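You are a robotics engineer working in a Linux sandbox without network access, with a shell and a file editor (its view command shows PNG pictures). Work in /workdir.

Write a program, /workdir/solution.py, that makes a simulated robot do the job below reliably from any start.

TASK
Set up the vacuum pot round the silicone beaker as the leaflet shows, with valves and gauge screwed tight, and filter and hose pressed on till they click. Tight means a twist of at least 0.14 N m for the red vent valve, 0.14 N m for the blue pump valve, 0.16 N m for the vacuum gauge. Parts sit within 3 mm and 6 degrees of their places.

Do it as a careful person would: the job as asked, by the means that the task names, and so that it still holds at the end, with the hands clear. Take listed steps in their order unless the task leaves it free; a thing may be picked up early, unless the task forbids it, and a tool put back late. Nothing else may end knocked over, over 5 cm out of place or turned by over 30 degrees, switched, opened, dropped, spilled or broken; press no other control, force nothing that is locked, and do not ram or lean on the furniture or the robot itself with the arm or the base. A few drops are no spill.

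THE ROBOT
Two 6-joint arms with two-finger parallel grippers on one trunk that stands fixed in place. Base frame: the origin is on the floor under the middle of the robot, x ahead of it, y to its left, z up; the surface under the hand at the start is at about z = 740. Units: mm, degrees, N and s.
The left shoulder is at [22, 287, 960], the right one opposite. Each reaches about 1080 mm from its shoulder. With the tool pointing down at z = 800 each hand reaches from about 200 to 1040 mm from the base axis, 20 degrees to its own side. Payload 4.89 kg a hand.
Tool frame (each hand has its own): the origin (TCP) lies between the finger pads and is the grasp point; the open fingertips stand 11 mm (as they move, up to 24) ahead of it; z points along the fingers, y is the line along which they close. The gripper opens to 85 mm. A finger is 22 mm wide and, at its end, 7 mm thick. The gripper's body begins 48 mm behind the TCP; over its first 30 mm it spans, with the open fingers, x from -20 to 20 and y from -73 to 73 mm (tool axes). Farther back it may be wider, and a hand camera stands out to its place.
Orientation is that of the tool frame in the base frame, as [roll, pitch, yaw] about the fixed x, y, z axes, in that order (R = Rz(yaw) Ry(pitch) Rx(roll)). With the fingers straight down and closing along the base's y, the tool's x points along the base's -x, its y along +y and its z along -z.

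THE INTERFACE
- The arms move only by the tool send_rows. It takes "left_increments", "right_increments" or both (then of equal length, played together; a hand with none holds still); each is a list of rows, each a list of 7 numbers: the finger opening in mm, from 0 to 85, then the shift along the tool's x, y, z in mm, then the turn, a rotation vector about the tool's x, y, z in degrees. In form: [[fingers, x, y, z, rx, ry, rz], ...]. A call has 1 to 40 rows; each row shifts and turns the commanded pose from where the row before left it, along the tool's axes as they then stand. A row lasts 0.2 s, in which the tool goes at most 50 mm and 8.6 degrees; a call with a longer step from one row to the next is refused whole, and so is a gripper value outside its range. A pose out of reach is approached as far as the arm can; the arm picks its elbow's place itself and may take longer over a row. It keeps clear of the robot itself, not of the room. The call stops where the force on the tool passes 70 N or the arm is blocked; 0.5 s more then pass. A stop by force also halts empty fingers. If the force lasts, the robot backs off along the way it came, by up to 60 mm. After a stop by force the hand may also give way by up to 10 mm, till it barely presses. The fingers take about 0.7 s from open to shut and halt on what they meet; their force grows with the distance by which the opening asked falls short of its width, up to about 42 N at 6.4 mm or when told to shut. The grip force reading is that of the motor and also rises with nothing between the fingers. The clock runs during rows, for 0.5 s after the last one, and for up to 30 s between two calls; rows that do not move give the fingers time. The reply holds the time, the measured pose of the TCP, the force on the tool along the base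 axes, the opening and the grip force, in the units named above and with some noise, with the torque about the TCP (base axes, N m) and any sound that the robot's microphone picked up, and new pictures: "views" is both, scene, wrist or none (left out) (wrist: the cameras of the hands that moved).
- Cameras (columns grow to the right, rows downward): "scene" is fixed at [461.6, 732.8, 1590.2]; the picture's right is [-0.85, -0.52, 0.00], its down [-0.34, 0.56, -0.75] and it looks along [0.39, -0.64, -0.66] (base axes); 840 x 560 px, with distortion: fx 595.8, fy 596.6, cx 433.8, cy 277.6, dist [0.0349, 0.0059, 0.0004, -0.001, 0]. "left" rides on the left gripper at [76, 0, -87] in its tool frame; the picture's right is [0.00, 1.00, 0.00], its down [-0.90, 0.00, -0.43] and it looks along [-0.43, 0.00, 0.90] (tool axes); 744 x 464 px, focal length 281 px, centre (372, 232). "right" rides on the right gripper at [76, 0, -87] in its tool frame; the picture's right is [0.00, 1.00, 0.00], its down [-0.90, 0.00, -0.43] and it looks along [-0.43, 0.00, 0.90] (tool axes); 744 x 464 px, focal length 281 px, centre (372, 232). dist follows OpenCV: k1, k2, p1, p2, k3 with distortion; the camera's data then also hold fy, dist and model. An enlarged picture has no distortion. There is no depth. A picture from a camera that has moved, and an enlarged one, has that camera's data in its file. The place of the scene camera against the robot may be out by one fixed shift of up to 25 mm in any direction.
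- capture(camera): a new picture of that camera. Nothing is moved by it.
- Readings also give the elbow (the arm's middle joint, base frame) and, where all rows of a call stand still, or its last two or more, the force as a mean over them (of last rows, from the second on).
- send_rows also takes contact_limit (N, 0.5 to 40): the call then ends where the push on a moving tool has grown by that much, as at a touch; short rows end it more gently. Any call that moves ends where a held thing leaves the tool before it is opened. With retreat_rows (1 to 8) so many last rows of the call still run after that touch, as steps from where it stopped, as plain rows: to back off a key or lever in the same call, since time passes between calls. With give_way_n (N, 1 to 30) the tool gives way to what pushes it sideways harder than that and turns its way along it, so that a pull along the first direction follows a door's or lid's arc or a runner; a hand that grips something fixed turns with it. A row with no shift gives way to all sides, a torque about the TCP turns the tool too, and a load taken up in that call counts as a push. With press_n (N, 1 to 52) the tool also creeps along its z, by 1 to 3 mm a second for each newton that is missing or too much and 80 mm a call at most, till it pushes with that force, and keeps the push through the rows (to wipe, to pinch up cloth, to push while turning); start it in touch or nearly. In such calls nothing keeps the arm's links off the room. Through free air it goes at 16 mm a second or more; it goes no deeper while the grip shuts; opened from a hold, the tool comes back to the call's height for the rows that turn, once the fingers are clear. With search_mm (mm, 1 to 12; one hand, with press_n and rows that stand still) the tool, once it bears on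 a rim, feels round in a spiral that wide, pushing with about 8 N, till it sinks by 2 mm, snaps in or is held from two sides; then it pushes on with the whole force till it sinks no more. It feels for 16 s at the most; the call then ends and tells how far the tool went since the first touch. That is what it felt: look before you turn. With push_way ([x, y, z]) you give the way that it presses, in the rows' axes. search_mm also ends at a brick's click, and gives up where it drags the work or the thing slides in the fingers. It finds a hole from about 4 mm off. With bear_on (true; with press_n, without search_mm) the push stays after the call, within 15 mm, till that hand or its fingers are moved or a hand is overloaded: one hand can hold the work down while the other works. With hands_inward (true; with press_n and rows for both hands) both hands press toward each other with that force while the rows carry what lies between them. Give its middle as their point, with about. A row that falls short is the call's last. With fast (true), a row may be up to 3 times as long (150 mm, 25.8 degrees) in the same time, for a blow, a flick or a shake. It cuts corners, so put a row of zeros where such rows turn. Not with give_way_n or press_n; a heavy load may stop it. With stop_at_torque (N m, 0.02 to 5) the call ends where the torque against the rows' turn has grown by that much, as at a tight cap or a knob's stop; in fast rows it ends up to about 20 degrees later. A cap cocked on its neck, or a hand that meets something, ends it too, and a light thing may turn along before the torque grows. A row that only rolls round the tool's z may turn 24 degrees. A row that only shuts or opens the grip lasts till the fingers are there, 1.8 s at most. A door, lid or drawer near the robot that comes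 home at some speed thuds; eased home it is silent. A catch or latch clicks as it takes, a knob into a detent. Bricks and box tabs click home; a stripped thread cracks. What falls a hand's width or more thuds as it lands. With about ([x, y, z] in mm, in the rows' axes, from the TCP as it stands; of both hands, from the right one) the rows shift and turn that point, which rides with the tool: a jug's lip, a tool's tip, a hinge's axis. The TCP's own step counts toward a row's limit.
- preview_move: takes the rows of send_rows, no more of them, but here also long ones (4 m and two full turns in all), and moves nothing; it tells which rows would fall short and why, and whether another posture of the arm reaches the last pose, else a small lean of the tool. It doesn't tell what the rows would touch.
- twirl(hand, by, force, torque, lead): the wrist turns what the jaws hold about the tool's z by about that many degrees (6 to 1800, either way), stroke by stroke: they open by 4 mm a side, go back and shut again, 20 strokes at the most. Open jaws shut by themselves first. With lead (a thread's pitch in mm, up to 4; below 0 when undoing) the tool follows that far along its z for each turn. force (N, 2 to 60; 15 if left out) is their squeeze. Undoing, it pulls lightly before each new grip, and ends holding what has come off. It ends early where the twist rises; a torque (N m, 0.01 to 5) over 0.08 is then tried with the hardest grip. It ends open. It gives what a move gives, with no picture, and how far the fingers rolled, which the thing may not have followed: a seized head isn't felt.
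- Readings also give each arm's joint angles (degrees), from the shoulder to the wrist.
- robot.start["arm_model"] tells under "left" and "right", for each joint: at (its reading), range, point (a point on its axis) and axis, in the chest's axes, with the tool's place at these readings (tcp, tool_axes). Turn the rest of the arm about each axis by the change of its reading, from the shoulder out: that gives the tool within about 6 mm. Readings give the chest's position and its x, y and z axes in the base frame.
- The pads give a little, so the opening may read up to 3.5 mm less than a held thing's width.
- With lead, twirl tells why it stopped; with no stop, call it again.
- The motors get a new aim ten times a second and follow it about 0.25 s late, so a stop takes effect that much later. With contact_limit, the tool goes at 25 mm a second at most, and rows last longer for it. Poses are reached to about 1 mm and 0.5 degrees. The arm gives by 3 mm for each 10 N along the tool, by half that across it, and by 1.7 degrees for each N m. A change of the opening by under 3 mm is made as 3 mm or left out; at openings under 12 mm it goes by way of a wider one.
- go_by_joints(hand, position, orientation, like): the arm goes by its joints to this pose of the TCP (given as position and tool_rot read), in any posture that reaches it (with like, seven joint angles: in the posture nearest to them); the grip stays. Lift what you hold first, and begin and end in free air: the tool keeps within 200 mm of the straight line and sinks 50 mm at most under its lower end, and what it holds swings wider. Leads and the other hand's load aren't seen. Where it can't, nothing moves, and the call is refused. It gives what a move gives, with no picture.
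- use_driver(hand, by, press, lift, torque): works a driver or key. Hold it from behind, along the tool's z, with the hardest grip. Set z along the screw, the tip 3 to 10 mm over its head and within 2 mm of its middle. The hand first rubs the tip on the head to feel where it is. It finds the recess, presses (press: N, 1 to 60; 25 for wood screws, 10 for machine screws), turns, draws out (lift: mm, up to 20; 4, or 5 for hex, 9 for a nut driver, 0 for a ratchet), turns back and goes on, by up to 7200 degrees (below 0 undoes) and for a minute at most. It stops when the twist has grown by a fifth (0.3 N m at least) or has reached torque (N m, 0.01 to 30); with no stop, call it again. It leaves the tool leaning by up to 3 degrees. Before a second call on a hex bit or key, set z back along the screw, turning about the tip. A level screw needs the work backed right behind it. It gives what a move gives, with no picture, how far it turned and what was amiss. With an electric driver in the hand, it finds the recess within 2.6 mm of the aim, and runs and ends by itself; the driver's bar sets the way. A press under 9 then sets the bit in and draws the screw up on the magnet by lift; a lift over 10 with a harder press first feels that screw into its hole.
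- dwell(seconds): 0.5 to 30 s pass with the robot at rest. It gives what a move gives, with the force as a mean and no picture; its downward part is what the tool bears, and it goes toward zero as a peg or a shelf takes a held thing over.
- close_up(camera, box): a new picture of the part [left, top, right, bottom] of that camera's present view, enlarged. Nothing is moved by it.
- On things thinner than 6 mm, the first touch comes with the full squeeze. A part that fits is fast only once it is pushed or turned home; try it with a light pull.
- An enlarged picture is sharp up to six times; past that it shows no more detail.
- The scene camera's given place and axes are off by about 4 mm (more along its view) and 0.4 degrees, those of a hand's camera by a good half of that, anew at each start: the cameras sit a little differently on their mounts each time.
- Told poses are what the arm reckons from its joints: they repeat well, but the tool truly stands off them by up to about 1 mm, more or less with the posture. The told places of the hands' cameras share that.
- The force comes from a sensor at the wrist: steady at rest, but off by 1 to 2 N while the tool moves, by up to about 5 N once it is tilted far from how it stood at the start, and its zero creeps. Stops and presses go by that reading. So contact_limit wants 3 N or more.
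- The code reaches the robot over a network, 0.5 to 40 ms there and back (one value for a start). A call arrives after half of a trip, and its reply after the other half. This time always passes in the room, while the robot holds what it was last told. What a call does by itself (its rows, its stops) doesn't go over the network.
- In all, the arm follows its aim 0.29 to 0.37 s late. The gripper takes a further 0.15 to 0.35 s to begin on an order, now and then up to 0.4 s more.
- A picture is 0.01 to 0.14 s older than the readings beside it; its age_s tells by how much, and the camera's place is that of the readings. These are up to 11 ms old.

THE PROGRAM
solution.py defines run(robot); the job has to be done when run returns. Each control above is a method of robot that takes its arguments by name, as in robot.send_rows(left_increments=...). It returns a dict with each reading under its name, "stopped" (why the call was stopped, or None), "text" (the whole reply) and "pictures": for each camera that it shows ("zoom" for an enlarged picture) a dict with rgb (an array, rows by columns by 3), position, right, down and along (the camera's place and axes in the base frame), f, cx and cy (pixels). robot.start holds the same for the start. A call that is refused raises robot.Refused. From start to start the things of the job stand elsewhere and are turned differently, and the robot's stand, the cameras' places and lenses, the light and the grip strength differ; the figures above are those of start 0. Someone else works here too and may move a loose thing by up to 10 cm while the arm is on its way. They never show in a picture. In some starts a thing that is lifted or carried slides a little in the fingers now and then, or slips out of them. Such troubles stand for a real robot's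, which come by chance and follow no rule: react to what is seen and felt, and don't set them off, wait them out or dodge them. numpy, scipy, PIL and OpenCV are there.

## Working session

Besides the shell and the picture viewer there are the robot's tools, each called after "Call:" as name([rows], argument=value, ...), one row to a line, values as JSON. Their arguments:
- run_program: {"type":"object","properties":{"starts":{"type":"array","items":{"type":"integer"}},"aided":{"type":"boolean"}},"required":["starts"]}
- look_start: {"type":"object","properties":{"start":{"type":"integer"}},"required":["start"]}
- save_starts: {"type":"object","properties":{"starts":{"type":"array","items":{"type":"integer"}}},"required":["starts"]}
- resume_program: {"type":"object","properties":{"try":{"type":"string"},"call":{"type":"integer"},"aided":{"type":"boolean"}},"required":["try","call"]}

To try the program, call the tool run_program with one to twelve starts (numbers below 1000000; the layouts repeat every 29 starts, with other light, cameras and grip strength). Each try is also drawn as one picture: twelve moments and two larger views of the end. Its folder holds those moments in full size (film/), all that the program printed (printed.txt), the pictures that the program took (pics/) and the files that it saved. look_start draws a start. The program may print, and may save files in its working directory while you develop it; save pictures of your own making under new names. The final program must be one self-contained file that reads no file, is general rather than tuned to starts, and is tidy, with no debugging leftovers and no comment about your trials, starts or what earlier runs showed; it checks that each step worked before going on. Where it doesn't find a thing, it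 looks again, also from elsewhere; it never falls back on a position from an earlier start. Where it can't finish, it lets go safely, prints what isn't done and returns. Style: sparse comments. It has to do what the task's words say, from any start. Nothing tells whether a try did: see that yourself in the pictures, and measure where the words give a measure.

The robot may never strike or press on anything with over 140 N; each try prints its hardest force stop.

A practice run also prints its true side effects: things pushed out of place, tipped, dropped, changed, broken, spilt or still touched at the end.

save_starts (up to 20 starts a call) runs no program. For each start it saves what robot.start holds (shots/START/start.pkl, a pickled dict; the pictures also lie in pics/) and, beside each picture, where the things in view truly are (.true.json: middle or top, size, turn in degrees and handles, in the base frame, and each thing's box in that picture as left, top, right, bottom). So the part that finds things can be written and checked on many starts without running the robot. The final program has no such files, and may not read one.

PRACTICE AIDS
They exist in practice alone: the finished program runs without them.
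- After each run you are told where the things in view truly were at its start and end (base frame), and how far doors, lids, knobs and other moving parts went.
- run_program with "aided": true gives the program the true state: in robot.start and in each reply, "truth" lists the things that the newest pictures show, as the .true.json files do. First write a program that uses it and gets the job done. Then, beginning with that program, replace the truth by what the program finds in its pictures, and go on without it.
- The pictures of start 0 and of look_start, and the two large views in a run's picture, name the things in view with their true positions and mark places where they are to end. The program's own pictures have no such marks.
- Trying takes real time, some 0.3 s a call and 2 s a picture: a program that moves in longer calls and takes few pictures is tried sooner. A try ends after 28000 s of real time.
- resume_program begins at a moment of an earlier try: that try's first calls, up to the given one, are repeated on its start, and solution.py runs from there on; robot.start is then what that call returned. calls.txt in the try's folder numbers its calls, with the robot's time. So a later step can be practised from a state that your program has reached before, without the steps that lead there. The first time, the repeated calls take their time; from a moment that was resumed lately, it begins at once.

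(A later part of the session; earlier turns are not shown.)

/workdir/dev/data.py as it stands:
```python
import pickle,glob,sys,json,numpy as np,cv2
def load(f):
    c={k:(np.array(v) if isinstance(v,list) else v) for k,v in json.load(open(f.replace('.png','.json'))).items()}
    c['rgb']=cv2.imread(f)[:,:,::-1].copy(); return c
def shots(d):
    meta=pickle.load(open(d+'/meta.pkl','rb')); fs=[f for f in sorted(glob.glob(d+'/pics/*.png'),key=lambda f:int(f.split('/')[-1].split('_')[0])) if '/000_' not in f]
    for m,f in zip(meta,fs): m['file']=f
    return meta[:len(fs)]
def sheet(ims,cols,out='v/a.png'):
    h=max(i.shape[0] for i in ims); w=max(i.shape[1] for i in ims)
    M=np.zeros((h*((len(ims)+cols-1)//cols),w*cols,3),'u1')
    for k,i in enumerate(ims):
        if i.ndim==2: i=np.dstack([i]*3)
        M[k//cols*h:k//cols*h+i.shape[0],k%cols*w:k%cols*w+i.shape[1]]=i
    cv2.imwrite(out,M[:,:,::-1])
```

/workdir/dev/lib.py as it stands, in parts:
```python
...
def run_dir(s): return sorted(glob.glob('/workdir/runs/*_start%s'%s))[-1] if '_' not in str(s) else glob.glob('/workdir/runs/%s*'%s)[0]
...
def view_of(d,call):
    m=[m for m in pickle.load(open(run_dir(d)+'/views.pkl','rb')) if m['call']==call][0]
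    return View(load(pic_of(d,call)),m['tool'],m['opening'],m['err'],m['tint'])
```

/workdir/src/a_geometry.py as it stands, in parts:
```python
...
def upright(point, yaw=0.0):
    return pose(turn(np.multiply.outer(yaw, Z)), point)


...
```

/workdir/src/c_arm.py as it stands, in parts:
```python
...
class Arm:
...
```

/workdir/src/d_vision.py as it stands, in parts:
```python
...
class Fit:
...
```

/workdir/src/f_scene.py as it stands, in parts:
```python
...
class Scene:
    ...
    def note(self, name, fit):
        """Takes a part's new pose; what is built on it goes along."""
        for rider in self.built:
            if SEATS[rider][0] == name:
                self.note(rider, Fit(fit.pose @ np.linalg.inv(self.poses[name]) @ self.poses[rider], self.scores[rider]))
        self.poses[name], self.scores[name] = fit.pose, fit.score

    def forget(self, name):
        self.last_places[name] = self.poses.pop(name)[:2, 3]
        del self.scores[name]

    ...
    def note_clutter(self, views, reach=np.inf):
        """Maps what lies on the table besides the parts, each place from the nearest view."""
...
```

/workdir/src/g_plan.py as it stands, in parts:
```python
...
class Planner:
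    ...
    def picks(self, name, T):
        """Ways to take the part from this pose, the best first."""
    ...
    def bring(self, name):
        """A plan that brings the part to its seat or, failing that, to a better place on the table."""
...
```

```bash
cd /workdir && sed -n 1,290p src/h_job.py
```

```text
# ---------------------------------------------------------------- the job

SURVEY_HEIGHT = 1290.0
VIEWPOINTS = [(740, 460), (740, 230), (740, -30), (740, -260), (820, -130), (650, -130), (650, 110), (820, 110), (680, 350)]
PITCH, FREE_TURN = 1.35, 950  # the thread runs free for at least this many degrees
TWISTS = {"red valve": 0.22, "blue valve": 0.22, "gauge": 0.24}
PUSH_FITS = ("filter", "coupler")


@dataclass
class Landing:
    rest: float  # height of the part's foot over its seat when it is just set on
    missed: float  # and when it has missed
    sink: float  # this far below a miss it is surely on
    spacing: float
    beside: float = 0.0  # this far off the middle it surely stands on top of the stud or nipple


LANDINGS = {"beaker": Landing(0, 9.5, 5.2, 2.2), "gasket": Landing(0, 7, 3.8, 2.2), "lid": Landing(0, 7, 3.8, 2.2),
            **dict.fromkeys(TWISTS, Landing(4.2, 7.8, 2.0, 1.3, 3.5)), **dict.fromkeys(PUSH_FITS, Landing(3, 14, 2.4, 2.0, 7))}


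@dataclass
class Held:
    name: str
    arm: Arm
    hold: Hold
    in_hand: np.ndarray
    origin: np.ndarray
    shown: np.ndarray = None

    @property
    def pose(self):
        return self.arm.pose @ self.in_hand

    def tool_for(self, T):
        return T @ np.linalg.inv(self.in_hand)

    def fit(self, view, T):
        """Fits the part with the freedom that it has between the pads."""
        tool, axis, small = self.arm.pose, T[:3, 2], self.name in LYING
        across, pivot = tool[:3, 1], apply(tool, (fingertip(self.hold.width) - 7) * Z)
        sight = unit(pivot - view.eye)
        along = unit(np.cross(across, axis)) if abs(across @ axis) < 0.7 else tool[:3, 0]
        if small:  # too small to show its distance
            along = unit(np.cross(across, sight if abs(sight @ axis) > 0.87 else along))
        frame = np.c_[along, across, np.cross(along, across)]

        def fitted(T, play):
            spread = [play, 0.5, 0.2, 0.5, 0.4 * play, 0.5] if small else [play, 0.5, play, 2 if self.name == "gasket" else 0.5, 1.5 * play, 2]
            return fit_solids([view], SHAPES[self.name], T, spread, frame, pivot=pivot)

        near, far = fitted(fitted(T, 1.2).pose, 1.2), fitted(fitted(T, 5).pose, 1.2)
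        return far if far.score > near.score + 0.04 else near


class Job:
    def __init__(self, robot):
        self.arms = [Arm(robot, "left"), Arm(robot, "right")]
        self.cameras = {arm: Camera(arm) for arm in self.arms}
        self.scene = Scene()
        self.planner = Planner(self.scene, self.arms)
        self.held, self.done, self.clicked = None, [], {}

    # -------- moving

    def route(self, arm, goal):
        scene, other, opening = self.scene, self.other(arm), max(arm.opening, arm.width)
        room = Room(SURVEY_HEIGHT - 280, other.spheres(other.aim))
        if scene.low is not None:
            room = Room(scene.table, np.vstack([scene.spheres(), room.spheres]))
        if len(arm.load) and self.held.name == "coupler":
            return arm.route(arm.aim, goal, self.planner.hose_detours(arm, arm.aim, goal), room, opening, arm.load, False)
        return arm.route(arm.aim, goal, arm.detours(arm.aim, goal, room.table, len(arm.load)), room, opening, arm.load)

    def other(self, arm):
        return self.arms[1 - self.arms.index(arm)]

    def run_path(self, arm, path):
        if path is None:
            raise Trouble(f"no clear way for the {arm.name} arm")
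        if not arm.play(path):
            raise Trouble(f"the {arm.name} arm stopped: {arm.reply['stopped']}")
        arm.settle()

    def park(self, arm):
        if not arm.parked:
            self.run_path(arm, self.route(arm, arm.parking))

    def go(self, arm, goal):
        self.park(self.other(arm))
        self.run_path(arm, self.route(arm, goal))

    def let_go(self, arm, opening, standoff=STANDOFF):
        arm.grip(opening)
        arm.load, self.held = NO_SPHERES, None
        arm.line(backed(arm.aim, standoff), 12)
        arm.settle()

    # -------- looking

    def look_down(self, arm, eye, like):
        """Brings the empty hand's camera to eye, looking straight down, with the hand turned about as given."""
        self.park(self.other(arm))
        turns = np.array([leaning(towards, 25) for towards in range(0, 360, 15)])
        tools = pose(turns, eye - turns @ CAMERA_PLACE)
        costs = arm.strain(tools) + np.linalg.norm(turn_vector(turns @ like[:3, :3].T), axis=1) / 60
        for i in np.argsort(costs)[:min(4, np.isfinite(costs).sum())]:
            path = self.route(arm, tools[i])
            if path is not None:
                self.run_path(arm, path)
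                return True
        return False

    def view_from(self, x, y):
        arm = self.arms[0 if y > 100 else 1]
        arm.opening, camera = 85.0, self.cameras[arm]
        if not self.look_down(arm, np.array([x, y, SURVEY_HEIGHT]), arm.parking):
            return camera, None
        if not camera.calibrated:
            camera.calibrate()
        return camera, camera.look()

    def survey(self):
        """Finds the table, the parts and what else is in the way."""
        scene, views = self.scene, []
        for count, (x, y) in enumerate(2 * VIEWPOINTS):
            if count >= 4 and all(map(scene.sure_of, SHAPES)) or count >= len(VIEWPOINTS) and len(scene.poses) == len(SHAPES):
                break
            camera, view = self.view_from(x, y)
            if view is not None:
                views.append(view)
                scene.table = scene.table or table_height(camera, view)
                if scene.table:
                    scene.find(camera, view, SHAPES)
        if "pot" not in scene.poses:
            raise Trouble("the pot wasn't found")
        scene.measure_table(views)
        scene.first_places = [T[:2, 3] for T in scene.poses.values()]
        scene.note_clutter(views)

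    def views_near(self, place):
        for x, y in sorted(VIEWPOINTS, key=lambda point: length(place - point)):
            camera, view = self.view_from(x, y)
            if view is not None:
                yield camera, view

    def review(self, place):
        """Takes a new look at what lies round a place."""
        scene = self.scene
        for camera, view in self.views_near(place):
            names = [name for name in scene.loose() if length(scene.poses[name][:2, 3] - place) < 200]
            for name in names:
                scene.note(name, fit_resting([view], name, scene.poses[name], scene.things([name])))
            scene.find(camera, view, names)
            return scene.note_clutter([view], 300)

    def seek(self, name):
        """Looks for a lost part from above, first where it was last."""
        scene = self.scene
        for camera, view in self.views_near(scene.last_places.get(name, scene.poses["pot"][:2, 3])):
            scene.find(camera, view, [name])
            if scene.sure_of(name):
                return
        if name not in scene.poses:
            raise Lost(f"the {name} wasn't found")

    def locate(self, arm, name):
        """Looks closely at a loose part before it is taken."""
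        scene, camera = self.scene, self.cameras[arm]
        expected, others = scene.poses[name], scene.things([name])
        view = camera.look(points_round(name, expected, 12))
        rise = 2.0 if radius_of(name) > 25 else 0.5
        fit = fit_resting([view], name, fit_resting([view], name, expected, others, rise=rise).pose, others, shift=2, rise=rise)
        if fit.score < SURE:
            fit = best([fit, scene.search(camera, camera.look(), name, scene.table, others)])
        if fit.score < LIKELY:
            scene.forget(name)
            raise Moved(f"the {name} is gone from its place")
        if radius_of(name) > 25 and fit.score > SURE:
            scene.raise_table(np.clip(0.7 * (fit.pose[2, 3] - scene.table), -3, 3))
        scene.note(name, fit)
        if distance_between(name, expected, fit.pose) > 9:
            raise Moved(f"the {name} has moved")
        return fit.pose

    def see_held(self, view):
        """Follows the part if it has slid in the fingers since it last showed."""
        held = self.held
        before = held.arm.pose @ held.shown
        fit = held.fit(view, before)
        if fit.score < LIKELY:
            raise Trouble(f"the {held.name} doesn't show as it should in the fingers")
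        points = SPHERES[held.name][:, :3]
        old, new = apply(before, points), apply(fit.pose, points)
        slide = np.linalg.norm(view.project(new) - view.project(old), axis=1) * view.depth(old) / view.focal
        if slide[view.sees(old, hand=False)].max(initial=0) > (1.6 if held.name in LYING else 1.0):
            shown = np.linalg.inv(held.arm.pose) @ fit.pose
            held.in_hand, held.shown = shown @ np.linalg.inv(held.shown) @ held.in_hand, shown
            held.arm.load = spheres_of(held.name, held.in_hand)

    def see_support(self, name, views):
        """Measures where the part's seat is."""
        scene, (support, place) = self.scene, SEATS[name]
        in_view = [(SHAPES[self.held.name], self.held.pose)] if self.held else []
        base = "lid" if name in PUSH_FITS else support
        if name == "lid" and self.held:
            fit = fit_solids(views, GASKET_UNDER_LID, scene.poses[base], [3, 3, 0.5, 0, 0, 0], others=in_view)
            fit.score *= 1.4
        else:
            riders = [rider for rider in TWISTS if rider in self.done and base == "lid"]
            solids = SHAPES[base] + [replace(solid, a=solid.a + SEATS[rider][1], b=solid.b + SEATS[rider][1])
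                                     for rider in riders for solid in SHAPES[rider]]
            fit = fit_solids(views, solids, scene.poses[base], [3, 3, 1, 0, 0, 3 * (base != "gasket")],
                             others=scene.things([base, *riders]) + in_view, pivot=scene.poses[base][:3, 3])
        if fit.score < 0.3:
            return False
        scene.note(base, fit)
        if base == "lid":
            T = scene.poses[support]
            near = [solid for solid in SHAPES[support] if length((solid.a - place)[:2]) < 1 and solid.rb < 30]
            fit = fit_solids(views, near, T, [0.7, 0.7, 0.5, 0, 0, 0], others=scene.things([support]) + in_view)
            if fit.score > LIKELY:
                scene.note(support, fit)
        return True

    def find_stack(self, camera, view):
        """Searches the view for the pot, by what lies on top of it."""
        scene = self.scene
        top = next(name for name in ("lid", "gasket", "pot") if name == "pot" or name in scene.built)
        old = scene.poses[top]
        in_view = [(SHAPES[self.held.name], self.held.pose)] if self.held else []
        fit = scene.search(camera, view, top, old[2, 3], in_view)
        if fit.score < LIKELY:
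            return False
        scene.note("pot", Fit(fit.pose @ np.linalg.inv(old) @ scene.poses["pot"], fit.score))
        if top == "gasket":
            guesses = [upright(scene.poses["pot"][:3, 3], yaw) for yaw in range(0, 180, 4)]
            scene.poses["pot"] = best_guess(view, "pot", guesses, scene.things(["pot"]) + in_view).pose
        return True

    def seek_stack(self):
        if not any(self.find_stack(camera, view) for camera, view in self.views_near(self.scene.poses["pot"][:2, 3])):
            raise Lost("the pot wasn't found")

    def inspect(self, name, views):
        """Checks that the part sits on its seat, and notes it as built if so."""
        scene, rest, missed = self.scene, LANDINGS[name].rest, LANDINGS[name].missed
        if name != "gasket" and not self.see_support(name, views):
            raise Trouble(f"what the {name} sits on doesn't show")
        seat, others = scene.seat(name), scene.things([name])
        fit = fit_resting(views, name, scene.poses[name], others, shift=2, rise=2.5)
        offset = fit.pose[:3, 3] - seat
        sits = fit.score > 0.3 and length(offset[:2]) < (6 if radius_of(name) > 80 else 4) and offset[2] < (rest + missed) / 2 + 1
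        if name in scene.built:
            scene.built.remove(name)
        if not sits:
            scene.note(name, fit) if fit.score > LIKELY else scene.forget(name)
            raise Trouble(f"the {name} doesn't sit right")
        height = np.clip(offset[2], 0, rest)
        level = upright(np.r_[middle_of(name, fit.pose)[:2], seat[2] + height], azimuth(fit.pose[:3, 0]))
        scene.note(name, fit_resting(views, name, level, others, shift=1))
        scene.built.append(name)

    # -------- handling

    def take(self, name, plan):
        scene, arm, hold = self.scene, plan.arm, plan.grasp.hold
        arm.opening = hold.opening
        self.go(arm, backed(resting(scene.poses[name]) @ plan.grasp.tool, STANDOFF))
        T = self.locate(arm, name)
        tool = resting(T) @ plan.grasp.tool
        self.planner.failed.append(tool)
        self.reach(arm, tool)
        if not -4 < arm.grip(hold.squeeze) - hold.width < 2.5:
            self.let_go(arm, hold.opening)
            scene.doubt = T[:2, 3]
            raise Trouble(f"the grip on the {name} has the wrong width")
        view = self.cameras[arm].look(points_round(name, T, 12))
        fit = fit_resting([view], name, T, shift=2, rise=0.2)
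        T = fit.pose if fit.score > LIKELY else T
        self.held = Held(name, arm, hold, np.linalg.inv(arm.pose) @ T, T)
        self.held.shown = np.linalg.inv(arm.pose) @ self.held.fit(view, T).pose
        arm.load = spheres_of(name, self.held.in_hand)
        scene.forget(name)
        arm.sounds = ""
        arm.line(shifted(arm.aim, LIFT * Z), 8)
        self.check_grip()
```

```bash
cd /workdir && sed -n 290,560p src/h_job.py; cat dev/trace.py dev/drop.py dev/drop1.py dev/tr.sh dev/resume.py
```

```text
        self.check_grip()

    def reach(self, arm, tool):
        """Goes in along the fingers, feeling for anything in the way."""
        start = arm.aim
        stops = [start, backed(tool, length((start - tool)[:3, 3]) - 8), backed(tool, 12), tool]
        arm.play(np.concatenate([between(A, B, step, 3) for A, B, step in zip(stops, stops[1:], (4, 4, 2))]), contact_limit=6)
        if length((arm.pose - tool)[:3, 3]) > 3:
            arm.line(stops[1], 12)
            self.scene.doubt = tool[:2, 3]
            raise Trouble("something is in the fingers' way")

    def check_grip(self):
        if not self.holding():
            raise Trouble(f"the {self.held.name} has left the fingers")

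    def holding(self):
        held = self.held
        return held.arm.width > held.hold.width - 4 and "left the tool" not in held.arm.reply["text"]

    def carry(self, T):
        self.go(self.held.arm, self.held.tool_for(T))
        self.check_grip()

    def lower(self, T, limit=4.5):
        """Lowers the held part towards T till it bears; tells how far above T it is then."""
        self.held.arm.line(self.held.tool_for(T), 1.2, contact_limit=limit)
        self.check_grip()
        return self.held.pose[2, 3] - T[2, 3]

    def put_down(self, goal):
        held, scene = self.held, self.scene
        self.carry(shifted(goal, LIFT * Z))
        self.see_held(self.cameras[held.arm].look(points_round(held.name, held.pose, 12)))
        held.arm.line(held.tool_for(shifted(goal, 8 * Z)), 4, contact_limit=6)
        self.lower(shifted(goal, -5 * Z))
        scene.note(held.name, Fit(goal, SURE))
        held.arm.grip(held.hold.width + 4)  # so close, the pads keep it from rolling off
        held.arm.rest(5)
        self.let_go(held.arm, held.hold.opening)
        if held.name == "coupler":
            scene.doubt = goal[:2, 3]

    def hover(self, name, goal):
        """Brings the held part just over its seat, by sight. Returns its pose on the seat."""
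        held, scene = self.held, self.scene
        arm, camera = held.arm, self.cameras[held.arm]
        for _ in range(3):
            self.carry(shifted(goal, hover_of(name) * Z))
            views = [camera.look()]
            self.see_held(views[0])
            if self.see_support(name, views):
                break
            if not self.find_stack(camera, views[0]):
                scene.stack_lost = True
                raise Trouble("the pot is gone from its place")
            cost, goal = self.planner.goal_for(arm, name, arm.pose, held.pose, held.hold.opening, *self.planner.seats(name))
            if not np.isfinite(cost):
                raise Trouble(f"no way to put the {name} on")
        else:
            raise Trouble(f"what the {name} goes on doesn't show")
        goal = pose(goal[:3, :3], scene.seat(name))
        arm.line(held.tool_for(shifted(goal, (hover_of(name) - 10) * Z)), 5)
        if not arm.line(held.tool_for(shifted(goal, (LANDINGS[name].missed + 9) * Z)), 5, contact_limit=8):
            raise Trouble(f"the {name} has met something on its way down")
        arm.settle()
        views.append(camera.look(np.vstack([points_round(name, T, 15) for T in (held.pose, goal)])))
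        self.see_held(views[1])
        self.see_support(name, views)
        return pose(goal[:3, :3], scene.seat(name))

    def touch(self, T, above, below):
        """Brings the held part over T and lowers it till it bears; tells its height over T."""
        arm, start = self.held.arm, self.held.tool_for(shifted(T, above * Z))
        clear = shifted(arm.aim, max(0, start[2, 3] - arm.aim[2, 3]) * Z)
        arm.play(np.concatenate([between(arm.aim, clear, 3, 3), between(clear, start, 3, 3)]))
        return self.lower(shifted(T, -below * Z)) - below

    def set_on(self, name, goal):
        """Lowers the held part onto its seat, feeling round if it misses."""
        landing, goal = LANDINGS[name], self.hover(name, goal)
        sight = azimuth(goal[:3, 3] - apply(self.held.arm.pose, CAMERA_PLACE))
        along, across, missed = heading(sight), heading(sight + 90), landing.missed
        if landing.beside:
            missed = self.touch(shifted(goal, landing.beside * across), missed + 9, 6)
        below = landing.missed - landing.rest + 5 - missed
        for i, j in sorted(product(range(-3, 4), repeat=2), key=lambda step: np.hypot(step[0] + 0.1, 1.6 * step[1]))[:21]:
            if self.touch(shifted(goal, landing.spacing * (i * along + j * across)), missed + 4, below) < missed - landing.sink:
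                return
        raise Trouble(f"the {name} doesn't go on")

    def push_on(self, arm):
        """Pushes the held part down its nipple, which leads it sideways."""
        home = arm.pose[2, 3] - (self.held.pose[2, 3] - self.scene.seat(self.held.name)[2])
        for limit, depth in ((10, 2), (25, 11)):
            arm.line(pose(arm.aim[:3, :3], np.r_[arm.pose[:2, 3], arm.aim[2, 3]]))
            if not arm.clicked:
                arm.line(shifted(arm.aim, (home - depth - arm.aim[2, 3]) * Z), 1.0, contact_limit=limit)

    def put_on(self, name):
        """Takes the part from the table and leaves it on its seat."""
        scene = self.scene
        if name not in scene.poses:
            self.seek(name)
        plan = self.planner.bring(name)
        self.take(name, plan)
        if not plan.final:
            self.put_down(plan.goal)
            self.planner.failed.pop()
            raise Moved(f"the {name} now lies where it is easier to take")
        arm, held = plan.arm, self.held
        self.set_on(name, plan.goal)
        if name in PUSH_FITS:
            self.push_on(arm)
            self.clicked[name] = arm.clicked
        scene.note(name, Fit(upright(scene.seat(name) + LANDINGS[name].rest * Z, azimuth(held.pose[:3, 0])), SURE))
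        scene.built.append(name)
        self.let_go(arm, held.hold.opening)
        if name not in (*TWISTS, *PUSH_FITS):
            self.look_over(arm, name)

    def look_over(self, arm, name):
        scene, camera = self.scene, self.cameras[arm]
        views = [camera.look()]
        if self.look_down(arm, scene.seat(name) + (height_of(name) + 190) * Z, arm.aim):
            views.append(camera.look(points_round("pot", shifted(scene.poses["pot"], 90 * Z), 10)))
        self.inspect(name, views)

    def press(self, name):
        """Pushes the part home with the shut fingertips."""
        top = height_of(name) * Z

        def tool_at(lean):
            R = leaning(0, lean)
            return pose(R, top - R @ [-8 * (lean > 0), 0, fingertip(0)])

        arm, (tool,) = self.planner.stroke(name, tool_at, 0, [1])
        arm.opening = 0.0
        self.go(arm, shifted(tool, self.scene.poses[name][:3, 3] + 40 * Z))
        if not self.see_support(name, [self.cameras[arm].look()]):
            raise Trouble(f"what the {name} sits on doesn't show")
        tool = shifted(tool, self.scene.poses[name][:3, 3])
        arm.line(shifted(tool, 8 * Z), 8)
        arm.sounds = ""
        arm.line(shifted(tool, -18 * Z), 1.0, contact_limit=38)
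        arm.line(shifted(tool, 40 * Z), 8)
        self.clicked[name] = arm.clicked
        if not arm.clicked:
            arm.opening = 85.0
            self.look_over(arm, name)
            raise Trouble(f"the {name} hasn't clicked")

    def screw(self, name):
        """Turns the part down, stroke by stroke, till the wrist feels the twist asked for."""
        scene, hold = self.scene, STANDING_HOLDS[name]
        arm, tools = self.planner.stroke(name, lambda lean: pinch(leaning(0, lean), hold.at * Z, hold.floor, hold.width),
                                         hold.opening, [31, 25, 19, 13, 7])
        arm.opening, views = hold.opening, []
        for tool in tools[[min(22, len(tools) - 1), 0]]:
            self.go(arm, backed(shifted(tool, scene.poses[name][:3, 3]), SHORT_STANDOFF))
            views.append(self.cameras[arm].look(points_round(name, scene.poses[name], 35)))
        self.inspect(name, views)
        foot, span = scene.poses[name][:3, 3], SWING * (len(tools) - 1)
        tools = shifted(tools, foot)
        self.reach(arm, tools[0])
        for turned in range(0, 2000, span):
            arm.rest()
            zero = arm.reading("wrist_torque")[2]
            if abs(arm.grip(0) - hold.width) > 3:
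                self.let_go(arm, hold.opening, SHORT_STANDOFF)
                scene.built.remove(name)
                scene.forget(name)
                raise Trouble(f"the grip on the {name} has the wrong width")
            angles = np.array([a for a in range(0, span + 1, 2) if a % SWING == 0 or turned + a > FREE_TURN])
            if self.tighten(arm, name, foot, angles, zero):
                scene.poses[name] = upright(np.r_[foot[:2], scene.seat(name)[2]])
                return self.let_go(arm, hold.opening, SHORT_STANDOFF)
            arm.grip(hold.opening)
            reached = np.linalg.norm((tools - arm.aim)[:, :3, :3], axis=(1, 2)).argmin()
            rolls = angle_between(tools[0, :3, 2], -Z) < 1
            arm.play(np.concatenate([between(arm.aim, tools[reached], 5, SWING), tools[reached::-2 if rolls else -1], tools[:1]]))
        self.let_go(arm, hold.opening, SHORT_STANDOFF)
        raise Trouble(f"the {name} doesn't get tight")

    def tighten(self, arm, name, foot, angles, zero):
        """One stroke, bearing down so that the lid stays put; tells whether the twist has reached its aim."""
        stroke = upright(foot - np.outer(1.2 + PITCH * angles / 360, Z), -angles) @ shifted(arm.aim, -foot)
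        ran = arm.play(stroke, stop_at_torque=0.08)
        if not ran:
            arm.line(shifted(arm.aim, -2 * Z))
        for count in range(12):
            arm.rest()
            twist = arm.reading("wrist_torque")[2] - zero
            if twist >= TWISTS[name]:
                return True
            step = about(foot, -np.clip(40 * (TWISTS[name] - twist), 2, 4) * Z) @ arm.aim
            if twist < 0.08 and (ran or count > 3) or not arm.follows(np.array([arm.aim, step])) or not arm.play(step[None]):
                break
        return False

    # -------- the steps

    def recover(self):
        """Empties the hand after a mishap."""
        held, scene = self.held, self.scene
        if held and not self.holding():
            scene.doubt = scene.last_places[held.name] = held.pose[:2, 3]
            held.arm.load, self.held = NO_SPHERES, None
        elif held:
            held.arm.line(shifted(held.arm.aim, 20 * Z), 6)
            self.put_down(held.origin)
        if scene.stack_lost:
            self.seek_stack()
            scene.stack_lost = False
        if scene.doubt is not None:
            self.review(scene.doubt)
            scene.doubt = None

    def mount(self, name):
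        failures = 0
        while name not in self.done:
            try:
                self.recover()
                if name not in self.scene.built:
                    self.put_on(name)
                if name in TWISTS:
                    self.screw(name)
                elif name in PUSH_FITS and not self.clicked[name]:
                    self.press(name)
                self.done.append(name)
            except Trouble as trouble:
                print(f"{name}: {trouble}")
                failures += trouble.weight
                if failures > 12:
                    raise

    def finish(self):
        """Lets go of anything held and takes the hands away."""
        try:
            self.recover()
        except Trouble:
            if self.held:
                self.held.arm.line(shifted(self.held.arm.aim, -300 * Z), 3, contact_limit=5)
                self.let_go(self.held.arm, self.held.hold.opening)
        for arm in self.arms:
            try:
                self.park(arm)
            except Trouble:
                arm.line(backed(arm.aim, STANDOFF), 10, contact_limit=10)


def run(robot):
    job = Job(robot)
    try:
        job.survey()
        for name in SEATS:
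            job.mount(name)
    except (Trouble, robot.Refused) as trouble:
        print(f"Stopped, as {trouble}. Not done: {', '.join(name for name in SEATS if name not in job.done)}.")
    job.finish()


# ---- development trace
import time as _time, traceback as _tb, pickle as _pk
np.set_printoptions(precision=1, suppress=True, linewidth=220)
_NAMES={'pot':'vacuum pot','beaker':'silicone beaker','gasket':'rubber gasket','lid':'acrylic lid','red valve':'red vent valve','blue valve':'blue pump valve','gauge':'vacuum gauge','filter':'air filter','coupler':'blue hose coupler'}
class _R:
    def __init__(s,r): s.r=r; s.start=r.start; s.Refused=r.Refused; s.n=0; s.t=0; s.truth={}; s.f=open('trace.txt','w'); s.g=open('rows.txt','w')
    def log(s,*a): print('[%d %.0f]'%(s.n,s.t),*a,file=s.f,flush=True)
    def __getattr__(s,k):
        def call(**kw):
            r=getattr(s.r,k)(**kw); s.n+=1; s.t=r.get('clock',s.t)
            for t in r.get('truth',None) or []: s.truth[t['name']]=t
            x=[(l[:17]+' touch' if 'as much as was asked' in l else l[:110]) for l in r['text'].split('\n') if k=='send_rows' and not l.startswith(('left_','right_','clock','chest')) and 'joints allow' not in l]
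            x=[l for l in x if not l.endswith('touch') or 'contact_limit' not in kw or kw['contact_limit']>5]
            if k=='send_rows':
                a='left' if 'left_increments' in kw else 'right'; R=np.array(kw[a+'_increments'])
                print(s.n,a[0],len(R),'g%.0f'%R[-1,0],R[:,1:].sum(0),'|',np.array(r[a+'_position']),np.array(r[a+'_tool_rot']),'F',np.array(r[a+'_wrist_force']),'T',r[a+'_wrist_torque'],'w',r[a+'_gripper_width'],r[a+'_grasp_force'],file=s.g,flush=True)
            if x:
                a='left' if 'left_increments' in kw else 'right'; s.log('    >',a,x,'F',np.array(r[a+'_wrist_force']),'w',r[a+'_gripper_width'])
            return r
        return call
def _d(name,T):
    t=_rob.truth.get(_NAMES[name]); m=middle_of(name,T)
    return '%s %s yaw %.0f tilt %.1f'%(name,np.r_[m[:2],T[2,3]],azimuth(T[:3,0 if stands(T) else 2]),angle_between(T[:3,2],Z))+(' TRUE %s %s y%s t%s'%(t['centre'][:2],t['foot_top_z'][0],t['yaw'],t['tilt']) if t else '')
def _wrap(cls,name,after=None,before=None):
    f=getattr(cls,name)
    def g(self,*a,**k):
        b=before(self,*a,**k) if before else None
        try: r=f(self,*a,**k)
        except Trouble as e: _rob.log('  !!',name,e); raise
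        if after: after(self,r,b,*a,**k)
        return r
    setattr(cls,name,g)
_last=[None]; _views=[]
_fs=fit_solids
def fit_solids(*a,**k):
    r=_fs(*a,**k); _last.append(r.score); return r
def _sc(n): return ' '.join('%.2f'%x for x in _last[n:])
def _n(self,*a,**k): return len(_last)
def _tool(t): return 'lean %.0f tw %.0f %s'%(angle_between(t[:3,2],-Z),azimuth(-t[:3,2]) if t[2,2]>-.999 else azimuth(-t[:3,0]),'hi' if t[2,0]>=-1e-6 else 'lo')
def _plan(self,p,b,name):
    T=self.scene.poses[name]; a=resting(T)@p.grasp.tool
    _pk.dump(self.scene.__dict__,open('scene%d.pkl'%_rob.n,'wb'))
    _rob.log('PLAN',name,'' if p.final else 'SHUNT %s'%p.goal[:3,3],p.arm.name,'%.1f'%p.cost,'w',p.grasp.hold.width,p.grasp.hold.opening,'pick',_tool(a),'place',_tool(p.goal@np.linalg.inv(T)@a),'yaw %.0f'%azimuth(p.goal[:3,0]))
_wrap(Planner,'bring',_plan)
_wrap(Planner,'stroke',lambda s,r,b,name,*a:_rob.log('STROKE',name,r[0].name,len(r[1]),_tool(r[1][0])))
def _survey(s,r,b):
    _rob.log('table %.1f'%s.scene.table,[ (c.calibrated,apply(c.mount_error,CAMERA_PLACE)-CAMERA_PLACE) for c in s.cameras.values()])
    for n,T in s.scene.poses.items(): _rob.log('  %.2f'%s.scene.scores[n],_d(n,T))
    _pk.dump(s.scene.__dict__,open('scene.pkl','wb'))
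_wrap(Job,'survey',_survey)
_wrap(Job,'locate',lambda s,r,b,arm,name:_rob.log('  locate',_sc(b[0]),'by',(r-b[1])[:3,3],_d(name,r)),lambda s,arm,name:(len(_last),s.scene.poses[name]))
_wrap(Job,'take',lambda s,r,b,name,plan:_rob.log('  took %.2f'%_last[-5],'shown',_hf[0],'w',s.held.arm.width,_d(name,s.held.origin),'F',s.held.arm.reading('wrist_force')))
_hf=[None]
_wrap(Held,'fit',lambda s,r,b,v,T:_hf.__setitem__(0,'%.2f %s %.1f'%(r.score,(r.pose-T)[:3,3]@s.arm.pose[:3,:3],angle_between(r.pose[:3,2],T[:3,2]))))
_wrap(Job,'see_held',lambda s,r,b,v:_rob.log('  held',_hf[0],'' if s.held.in_hand is b else 'SLID',_d(s.held.name,s.held.pose)),lambda s,v:s.held.in_hand)
_wrap(Job,'see_support',lambda s,r,b,name,v:_rob.log('  support',r,_sc(b[0]),'by',s.scene.seat(name)-b[1],'seat',s.scene.seat(name),_d(SEATS[name][0],s.scene.poses[SEATS[name][0]])),lambda s,name,v:(len(_last),s.scene.seat(name)))
def _low(s,r,b,T,*a):
    h=s.held; _rob.log('  lower',h.pose[:3,3]-(s.scene.seat(h.name) if SEATS[h.name][0] in s.scene.poses else 0),'F',h.arm.reading('wrist_force')-b)
_wrap(Job,'lower',_low,lambda s,*a:s.held.arm.reading('wrist_force'))
_wrap(Job,'inspect',lambda s,r,b,name,v:_rob.log('  inspect',_sc(b),'off',s.scene.poses[name][:3,3]-s.scene.seat(name),_d(name,s.scene.poses[name])),_n)
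_wrap(Job,'tighten',lambda s,r,b,arm,name,foot,angles,zero:_rob.log('  stroke',_rob.n-b<5,r,'calls',_rob.n-b,'twist %.2f zero %.2f'%(arm.reading('wrist_torque')[2],zero),'F',arm.reading('wrist_force'),'w',arm.width,_d('lid',s.scene.poses['lid']).split('TRUE')[1]),lambda *a:_rob.n)
for _k in ('review','seek','seek_stack','put_down','press','find_stack'): _wrap(Job,_k,lambda s,r,b,*a,_k=_k:_rob.log('  ok',_k,r))
_wrap(Job,'mount',lambda s,r,b,name:_rob.log('DONE',name,'cpu %.0f'%_time.process_time()))
_po=Job.push_on
def _push(s,arm):
    _po(s,arm); _rob.log('  pushed',arm.clicked,s.held.pose[:3,3]-s.scene.seat(s.held.name),'F',arm.reading('wrist_force'))
Job.push_on=_push
_wrap(Job,'put_on'); _wrap(Job,'screw')
_wrap(Arm,'settle',lambda s,r,b:(_rob.log('    drift',(s.pose-b)[:3,3],turn_vector(s.pose[:3,:3]@b[:3,:3].T)) if length((s.pose-b)[:3,3])>3 else 0),lambda s:s.aim)
_wrap(Job,'reach',lambda s,r,b,arm,tool:length((arm.pose-tool)[:3,3])>1.2 and _rob.log('  reached',(arm.pose-tool)[:3,3]))
_lk=Camera.look
def _look(self,points=None):
    v=_lk(self,points); _views.append(dict(call=_rob.n,arm=self.arm.name,tool=v.tool,opening=v.opening,err=self.mount_error,tint=self.tint)); _pk.dump(_views,open('views.pkl','wb')); return v
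Camera.look=_look
_run=run
def run(robot):
    global _rob
    _rob=_R(robot); _pk.dump(robot.start,open('start.pkl','wb'))
    try: _run(_rob)
    except Exception: _rob.log(_tb.format_exc()); raise
    _rob.log('END cpu %.0f'%_time.process_time())

# ---- forced drops
_dropped=set(); _carry=Job.carry; _rng=[None]
def _drop(s,T):
    h=s.held
    if h.name in DROP and h.name not in _dropped:
        _rng[0]=_rng[0] or np.random.default_rng(int(_rob.start['pictures']['left']['rgb'].sum()))
        _dropped.add(h.name); s.park(s.other(h.arm)); path=s.route(h.arm,h.tool_for(T)); k=int(len(path)*_rng[0].uniform(.1,1))
        h.arm.play(path[:k+1]); _rob.log('DROP',h.name,k,len(path),h.pose[:3,3]); h.arm.grip(min(85,h.hold.width+14)); h.arm.rest(3); h.arm.grip(0); h.arm.settle()
        raise Trouble('dropped')
    _carry(s,T)
Job.carry=_drop
_mount=Job.mount
def _m(s,name):
    _mount(s,name)
    if name==DROP[-1]: raise Trouble('test over')
Job.mount=_m

# ---- forced drops
_dropped=set(); _carry=Job.carry; _rng=[None]
def _drop(s,T):
    h=s.held
    if h.name in DROP and h.name not in _dropped:
        _rng[0]=_rng[0] or np.random.default_rng(int(_rob.start['pictures']['left']['rgb'].sum()))
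        _dropped.add(h.name); s.park(s.other(h.arm)); path=s.route(h.arm,h.tool_for(T)); k=int(len(path)*_rng[0].uniform(.1,1))
        h.arm.play(path[:k+1]); _rob.log('DROP',h.name,k,len(path),h.pose[:3,3]); h.arm.grip(min(85,h.hold.width+14)); h.arm.rest(3); h.arm.grip(0); h.arm.settle()
        raise Trouble('dropped')
    _carry(s,T)
Job.carry=_drop
_mount=Job.mount
def _m(s,name):
    _mount(s,name)
    if name==DROP[-1]: raise Trouble('test over')
Job.mount=_m
DROP=['beaker','gasket','lid']
#!/bin/sh
# tr.sh RUN from to
sed -n "/$2/,/${3:-^END}/p" runs/$1/trace.txt | grep -v '!! take\|!! screw\|!! mount\|ok put_down\|!! seek' | sed 's/ support True/ sup/; s/stopped in row/row/; s/(right hand): //; s/(left hand): //; s/; the commanded.*on[e]*'"'"'//; s/ tilt 0.0//; s/\.0,/,/g; s/\.0\]/]/g; s/\.0 t/ t/; s/  */ /g' | cut -c1-170 | awk '/ lower /{printf "%s",substr($0,index($0,"lower")+5,index($0," F ")-index($0,"lower")-5); n=1; next} {if(n)print ""; n=0; print}' | grep -v "stroke True False"

# ---- resume: settings in /workdir/dev/resume.txt = "RUN CALL LASTPART"
def run(robot):
    global _rob
    import os
    name,call,last=open('/workdir/dev/resume.txt').read().split()[:3]; call=int(call); d='/workdir/runs/'+name
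    f=d+'/start.pkl' if os.path.exists(d+'/start.pkl') else '/workdir/shots/%s/start.pkl'%name.split('start')[1]
    first=_pk.load(open(f,'rb')); now=robot.start
    _rob=_R(robot); _rob.start=first; _rob.n=call
    job=Job(_rob)
    for arm in job.arms:
        arm.reply=now; arm.aim=arm.pose; arm.opening=min(85.,arm.width)
    job.scene.__dict__.update(_pk.load(open(d+'/scene%d.pkl'%call,'rb')))
    for v in _pk.load(open(d+'/views.pkl','rb')):
        if 'arm' in v: c=job.cameras[job.arms[v['arm']=='right']]
        else: c=job.cameras[job.arms[int(v['tool'][1,3]<100)]] if v['call']<45 else None
        if c and v['tint'] is not None: c.mount_error,c.tint,c.calibrated=v['err'],v['tint'],True
    job.done=list(job.scene.built)
    try:
        for n in SEATS:
            job.mount(n)
            if n.split()[0]==last: break
    except Exception: _rob.log(_tb.format_exc())
    job.finish(); _rob.log('END')
```

```bash
cd /workdir && for s in 103 104 105 106 107; do echo "== $s"; dev/tr.sh 039_start$s "DROP" | tail -22; done; cat dev/lib.py dev/t_plan.py | head -80
```

```text
== 103
[144 225] inspect 0.69 0.69 off [ 0.4 -0.4 0.2] gasket [719. 180.4 972.6] yaw -0 TRUE [719, 180] 973.0 y-89 t0
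[144 225] DONE gasket cpu 69
[144 225] PLAN lid left 1.1 w 31.4 50 pick lean 0 tw 98 hi place lean 0 tw -91 hi yaw -91
[147 231] locate 0.74 0.74 by [ 0. -0.1 -0.3] lid [715.1 424.3 876.9] yaw 98 TRUE [715, 424] 878.0 y98 t0
[151 239] took 0.75 shown 0.75 [-0. 0. -0.3] 0.3 w 31.9 lid [715.2 424.4 877. ] yaw 98 TRUE [715, 424] 907.0 y98 t0 F [ 0.4 -0.1 -6.4]
[152 253] DROP lid 23 65 [716. 424.1 919.5]
[156 259] !! put_on dropped
[159 264] ok review None
[163 266] ok seek None
[163 266] !! bring no way to take the lid
[163 266] !! put_on no way to take the lid
[163 266] !! bring no way to take the lid
[163 266] !! put_on no way to take the lid
[163 266] !! bring no way to take the lid
[163 266] !! put_on no way to take the lid
[163 266] !! bring no way to take the lid
[163 266] !! put_on no way to take the lid
[163 266] !! bring no way to take the lid
[163 266] !! put_on no way to take the lid
[163 266] !! bring no way to take the lid
[163 266] !! put_on no way to take the lid
[165 276] END cpu 86
== 104
[77 93] ok seek None
[77 93] PLAN beaker left 0.7 w 55 72 pick lean 0 tw 45 hi place lean 0 tw 45 hi yaw 0
[82 112] locate 0.66 0.66 by [-0.3 -0.6 0.3] beaker [663.3 -61.7 879.7] yaw 0 TRUE [663, -61] 878.0 y-131 t0
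[86 120] took 0.58 shown 0.58 [-0.2 0.1 0.5] 0.1 w 56.2 beaker [664. -63.1 879.7] yaw 0 TRUE [664, -62] 908.0 y-131 t0 F [ 0.3 -0.1 -1.7]
[89 129] held 0.53 [-0.6 -0.2 0.4] 0.2 beaker [ 735.8 66.6 1011.5] yaw 0 TRUE [736, 68] 1009.0 y-131 t0
[89 129] sup 0.67 by [ 0.9 -0.2 -1.4] seat [736.2 66.5 885.9] pot [736.2 66.5 877.9] yaw 84 TRUE [736, 67] 878.0 y-95 t0
[93 137] held 0.57 [0.5 0.3 0.1] 0.4 beaker [736.8 66.2 904.4] yaw 0 TRUE [737, 68] 902.0 y-131 t0
[93 137] sup 0.59 by [ 0.2 0.2 -0. ] seat [736.4 66.7 885.9] pot [736.4 66.7 877.9] yaw 84 TRUE [736, 67] 878.0 y-95 t0
 [-0.6 0.2 2.1]
[102 149] sup 0.61 by [-0.1 -0.2 0. ] seat [736.4 66.6 885.9] pot [736.4 66.6 877.9] yaw 84 TRUE [736, 67] 878.0 y-95 t0
[102 149] inspect 0.61 0.65 0.65 off [-0.1 1.1 1.3] beaker [736.3 67.7 887.2] yaw 0 TRUE [736, 68] 886.0 y-131 t0
[102 149] DONE beaker cpu 50
[102 149] PLAN gasket left 0.9 w 18 36 pick lean 0 tw 30 hi place lean 0 tw 30 hi yaw 0
[105 157] locate 0.61 0.61 by [ 1.2 0.1 -1.6] gasket [889. 335. 878.] yaw 0 TRUE [889, 336] 878.0 y-90 t0
[109 165] took 0.63 shown 0.63 [ 0. -0. 0.1] 0.3 w 17.0 gasket [891. 334. 877.9] yaw 0 TRUE [891, 335] 908.0 y-90 t0 F [ 0.2 0. -1.7]
[110 172] DROP gasket 26 31 [ 765.9 118. 1043.4]
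[114 178] !! put_on dropped
[117 181] ok review None
[169 234] !! put_on the gasket wasn't found
[222 293] !! put_on the gasket wasn't found
[275 348] !! put_on the gasket wasn't found
[277 352] END cpu 80
== 105
[63 80] DROP beaker 7 28 [ 781.1 -172.4 922.3]
[67 85] !! put_on dropped
[69 94] drift [ 0.1 -0.3 -3. ] [-0.1 -0. 0.3]
[71 94] ok review None
[87 97] ok seek None
[87 97] !! bring no way to take the beaker
[87 97] !! put_on no way to take the beaker
[87 97] !! bring no way to take the beaker
[87 97] !! put_on no way to take the beaker
[87 97] !! bring no way to take the beaker
[87 97] !! put_on no way to take the beaker
[87 97] !! bring no way to take the beaker
[87 97] !! put_on no way to take the beaker
[87 97] !! bring no way to take the beaker
[87 97] !! put_on no way to take the beaker
[87 97] !! bring no way to take the beaker
[87 97] !! put_on no way to take the beaker
[89 114] END cpu 54
== 106
[64 80] DROP beaker 10 21 [ 662. -56.6 1008.7]
[65 82] > left ['heard: thud'] F [ 0.2 -0.8 -0.1] w 69.4
[68 86] !! put_on dropped
[74 94] ok review None
[85 97] ok seek None
[85 97] !! bring no way to take the beaker
[85 97] !! put_on no way to take the beaker
[85 97] !! bring no way to take the beaker
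[85 97] !! put_on no way to take the beaker
[85 97] !! bring no way to take the beaker
[85 97] !! put_on no way to take the beaker
[85 97] !! bring no way to take the beaker
[85 97] !! put_on no way to take the beaker
[85 97] !! bring no way to take the beaker
[85 97] !! put_on no way to take the beaker
[85 97] !! bring no way to take the beaker
[85 97] !! put_on no way to take the beaker
[87 108] END cpu 50
== 107
[61 79] DROP beaker 18 20 [ 771.5 38.3 1008.6]
[62 80] > left ['heard: thud'] F [-0.7 -0.4 -0.3] w 69.1
[65 84] !! put_on dropped
[70 94] ok review None
[146 157] ok seek None
[146 157] !! bring no way to take the beaker
[146 157] !! put_on no way to take the beaker
[146 157] !! bring no way to take the beaker
[146 157] !! put_on no way to take the beaker
[146 157] !! bring no way to take the beaker
[146 157] !! put_on no way to take the beaker
[146 157] !! bring no way to take the beaker
[146 157] !! put_on no way to take the beaker
[146 157] !! bring no way to take the beaker
[146 157] !! put_on no way to take the beaker
[146 157] !! bring no way to take the beaker
[146 157] !! put_on no way to take the beaker
[148 170] END cpu 67
import sys,glob,time; sys.path.insert(0,'/workdir/dev')
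from data import *
for f in sorted(glob.glob('/workdir/src/[a-h]_*.py')): exec(compile(open(f).read(),f,'exec'))
np.set_printoptions(precision=2, suppress=True, linewidth=200)
NAMES={'pot':'vacuum pot','beaker':'silicone beaker','gasket':'rubber gasket','lid':'acrylic lid','red valve':'red vent valve','blue valve':'blue pump valve','gauge':'vacuum gauge','filter':'air filter','coupler':'blue hose coupler'}
def tint_of(m):
    im=load(m['file'])['rgb'].astype('f4'); return np.median(chroma(im[20:240,260:500]).reshape(-1,2),0)
def mkview(m,tint,shift=np.eye(4)): return View(load(m['file']),m['T'],m['w'],shift,tint)
def draw(view,pts,k=1,im=None,col=(0,255,0),gain=1.):
    if im is None: im=cv2.resize(np.clip(view.rgb*gain,0,255).astype('u1'),None,fx=k,fy=k,interpolation=cv2.INTER_CUBIC)
    for p in (view.project(pts)+.5)*k-.5: cv2.circle(im,(int(p[0]*16),int(p[1]*16)),14,col,-1,cv2.LINE_AA,4)
    return im
def run_views(d):
    ms=shots(d); err={}; tint={}
    for m in ms:
        if m['label']=='fingers' and m['arm'] not in err: err[m['arm']]=mount_error_of(mkview(m,np.zeros(2)))[0]
        if m['label'][0] in 'LR' and m['arm'] not in tint: tint[m['arm']]=tint_of(m)
    for m in ms: m['view']=mkview(m,tint[m['arm']],err[m['arm']])
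    return ms
def crop(view,P,half,size=400,gain=1.,pts=None):
    c=view.project(P); k=size/(2*half*view.focal/view.depth(P))
    M=np.array([[k,0,size/2-k*c[0]],[0,k,size/2-k*c[1]]])
    im=cv2.warpAffine(np.clip(view.rgb*gain,0,255).astype('u1'),M,(size,size),flags=cv2.INTER_CUBIC)
    if pts is not None:
        for p in view.project(pts)*k+M[:,2]: cv2.circle(im,(int(p[0]*16),int(p[1]*16)),16,(0,255,0),-1,cv2.LINE_AA,4)
    return im
def survey_views(d):
    ms=shots(d); err={}; tint={}; V={}
    for m in ms:
        if m['label']=='fingers': err[m['arm']]=mount_error_of(mkview(m,np.zeros(2)))[0]
        if m['label'] in('L1','R1'): tint[m['arm']]=tint_of(m)
    for m in ms:
        if m['label'][0] in 'LR':
            v=V[m['label']]=mkview(m,tint[m['arm']],err[m['arm']]); c=load(m['file']); k=744/232
            big=cv2.resize(c['rgb'],(int(744*k),int(464*k)),interpolation=cv2.INTER_CUBIC)
            for t in ms:
                if t['label']=='tile'+m['label']:
                    z=load(t['file']); x0,y0=[int(round(b*k)) for b in t['box'][:2]]; big[y0:y0+464,x0:x0+744]=z['rgb']
            v.big=big; v.pic=c; v.args=(m['T'],m['w'],err[m['arm']],tint[m['arm']])
    return V,ms[-1]['truth']
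def fake_zoom(v,P,half):
    k=744/232; u=v.project(P)+.5; h=half*v.focal/v.depth(P); x0,y0=(max(0,int((q-h)*k)) for q in u); x1,y1=(int((q+h)*k) for q in u)
    c=dict(v.pic); c.update(rgb=v.big[y0:y1,x0:x1],f=c['f']*k,cx=c['cx']*k-x0,cy=c['cy']*k-y0); return View(c,*v.args)

def mount_error_of(view):
    fit = best(fit_edges([view], pad_edges, shifted(view.tool, start), view.eye + start, [5, 5, 5, 0.3, 0.3, 0.3]) for start in 2.5 * np.array(list(product((-1, 1), repeat=3))))
    return np.linalg.inv(fit.pose) @ view.tool, fit.score
class FakeCam:
    def __init__(s,v): s.v=v; s.n=0
    def look(s,points=None):
        if points is None: return s.v
        s.n+=1; v=s.v; k=744/232; p=(v.project(points)+.5).clip(0,[744,464]); x0,y0=((p.min(0)-8).clip(0)*k).astype(int); x1,y1=((p.max(0)+8)*k).astype(int)
        c=dict(v.pic); c.update(rgb=v.big[y0:y1,x0:x1],f=c['f']*k,cx=c['cx']*k-x0,cy=c['cy']*k-y0); return View(c,*v.args)
def run_dir(s): return sorted(glob.glob('/workdir/runs/*_start%s'%s))[-1] if '_' not in str(s) else glob.glob('/workdir/runs/%s*'%s)[0]
def pic_of(d,call):
    cs=[m['call'] for m in pickle.load(open(run_dir(d)+'/views.pkl','rb'))]
    return sorted(glob.glob(run_dir(d)+'/pics/*_zoom.png'),key=lambda f:int(f.split('/')[-1].split('_')[0]))[cs.index(call)-len(cs)]
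def view_of(d,call):
    m=[m for m in pickle.load(open(run_dir(d)+'/views.pkl','rb')) if m['call']==call][0]
    return View(load(pic_of(d,call)),m['tool'],m['opening'],m['err'],m['tint'])
from lib import *
class R: start=pickle.load(open('shots/0/start.pkl','rb'))
def desc(p,name,T):
    a=resting(T)@p.grasp.tool; b=p.goal@np.linalg.inv(T)@a
    d=lambda t:'lean %.0f tw %.0f %s'%(angle_between(t[:3,2],-Z),azimuth(-t[:3,2]) if t[2,2]>-.999 else azimuth(-t[:3,0]),'hi' if t[2,0]>=-1e-6 else 'lo')
    return '%s %.1f w%.0f pick %s place %s yaw %.0f'%(p.arm.name,p.cost,p.grasp.hold.width,d(a),d(b),azimuth(p.goal[:3,0])),a,b
import json
TR={}
for s in range(29):
    t=json.load(open(f'shots/{s}/pics/000_scene.true.json')); TR[s]={x['name']:x for x in (t if isinstance(t,list) else t.get('things',t))}
for d in sys.argv[2:]:
    S=Scene(); S.__dict__.update(pickle.load(open(f'v/scene{d}.pkl','rb'))); S.first_places=[T[:2,3] for T in S.poses.values()]
    S.busy=~S.bare; S.low=S.low[:,:3]; S.hose=np.vstack([S.low[(S.low[:,0]<1020)&(S.low[:,1]>-120)&(S.low[:,1]<200)&(S.low[:,0]>600)],[1100,-10,886]])
    if 'lid' not in S.poses:
        t=shots(glob.glob('runs/0[23]?_start'+d)[0])[-1]['truth']['acrylic lid']; S.note('lid',Fit(upright(np.r_[t['centre'][:2],S.table],t['yaw']),.5)); S.tall=S.tall[S.tall[:,0]>900]
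    arms=[Arm(R,'left'),Arm(R,'right')]; P=Planner(S,arms)
    for name in SEATS:
        p=None
        if name not in sys.argv[1].replace('_',' '):
            S.note(name,Fit(P.seats(name)[0][0],.5)); S.built.append(name); continue
```

```bash
cd /workdir && ls runs/039_start106; cat > dev/t_drop.py <<'EOF'
from lib import *
d,scene_call,view_call,name=sys.argv[1],sys.argv[2],int(sys.argv[3]),sys.argv[4]
x,y,z=map(float,sys.argv[5:8])
class R: start=pickle.load(open(run_dir(d)+'/start.pkl','rb'))
S=Scene(); S.__dict__.update(pickle.load(open(run_dir(d)+'/scene%s.pkl'%scene_call,'rb')))
arms=[Arm(R,'left'),Arm(R,'right')]; P=Planner(S,arms)
S.forget(name); T=upright(np.array([x,y,S.table+z]))
print('pot',S.poses['pot'][:3,3])
def tryit(label):
    S.note(name,Fit(T,.6)); near=S.tall[np.linalg.norm(S.tall[:,:2]-[x,y],axis=1)<120]
    print(label,'tall near',len(near),'picks',len(P.picks(name,T)))
    try: p=P.bring(name); print('  plan',p.cost,p.final)
    except Trouble as e: print('  ',e)
    S.forget(name)
tryit('before review')
S.note_clutter([view_of(d,view_call)],300)
tryit('after review')
EOF
python - <<'EOF'
import pickle
for s in (106,107,103):
    print(s,[m['call'] for m in pickle.load(open(f'/workdir/runs/039_start{s}/views.pkl','rb'))][-24:])
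EOF
grep -h PLAN runs/039_start10[367]/trace.txt | cut -c1-60
```

```text
calls.txt
film
film.png
pics
printed.txt
rows.txt
scene.pkl
scene54.pkl
solution.py
start.pkl
trace.txt
views.pkl
106 [42, 43, 44, 45, 46, 47, 48, 49, 52, 53, 54, 59, 62, 73, 74, 77, 78, 79, 80, 81, 82, 83, 84, 85]
107 [115, 116, 117, 118, 119, 120, 121, 122, 127, 128, 129, 130, 131, 136, 137, 138, 139, 140, 141, 142, 143, 144, 145, 146]
103 [85, 89, 95, 98, 101, 104, 113, 114, 115, 116, 117, 120, 121, 124, 127, 131, 135, 141, 144, 147, 150, 159, 162, 163]
[42 50] PLAN beaker  left 0.7 w 55 72 pick lean 0 tw -30 hi 
[75 89] PLAN beaker  left 0.7 w 55 72 pick lean 0 tw -135 hi
[98 143] PLAN gasket  left 0.9 w 18 36 pick lean 0 tw -135 h
[121 185] PLAN gasket  left 0.9 w 18 36 pick lean 0 tw -0 hi
[144 225] PLAN lid  left 1.1 w 31.4 50 pick lean 0 tw 98 hi 
[54 51] PLAN beaker  left 0.7 w 55 72 pick lean 0 tw 90 hi p
[51 49] PLAN beaker  left 0.8 w 55 72 pick lean 0 tw -0 hi p
```

```bash
cd /workdir && python dev/t_drop.py 039_start106 54 73 beaker 662 -56 0; python dev/t_drop.py 039_start103 144 159 lid 715 425 0; python dev/t_drop.py 039_start107 51 69 beaker 799 17 3 2>&1 | tail -6; grep -n "sup\|pot " runs/039_start107/trace.txt | head -5
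```

```text
pot [704.7   83.4  875.96]
before review tall near 0 picks 56
  plan 0.7286841603293975 True
after review tall near 0 picks 56
  plan 0.7286841603293975 True
pot [718.57 180.75 877.34]
before review tall near 0 picks 69
  plan 0.8925802917155436 True
after review tall near 33 picks 0
   no way to take the lid
    S.note_clutter([view_of(d,view_call)],300)
                    ~~~~~~~^^^^^^^^^^^^^
  File "/workdir/dev/lib.py", line 59, in view_of
    m=[m for m in pickle.load(open(run_dir(d)+'/views.pkl','rb')) if m['call']==call][0]
      ~~~~~~~~~~~~~~~~~~~~~~~~~~~~~~~~~~~~~~~~~~~~~~~~~~~~~~~~~~~~~~~~~~~~~~~~~~~~~~~^^^
IndexError: list index out of range
5:[51 49]   0.62 pot [784.3  33.3 877. ] yaw 93 tilt 0.0 TRUE [783.0, 33.0] 878.0 y-87.0 t0
```

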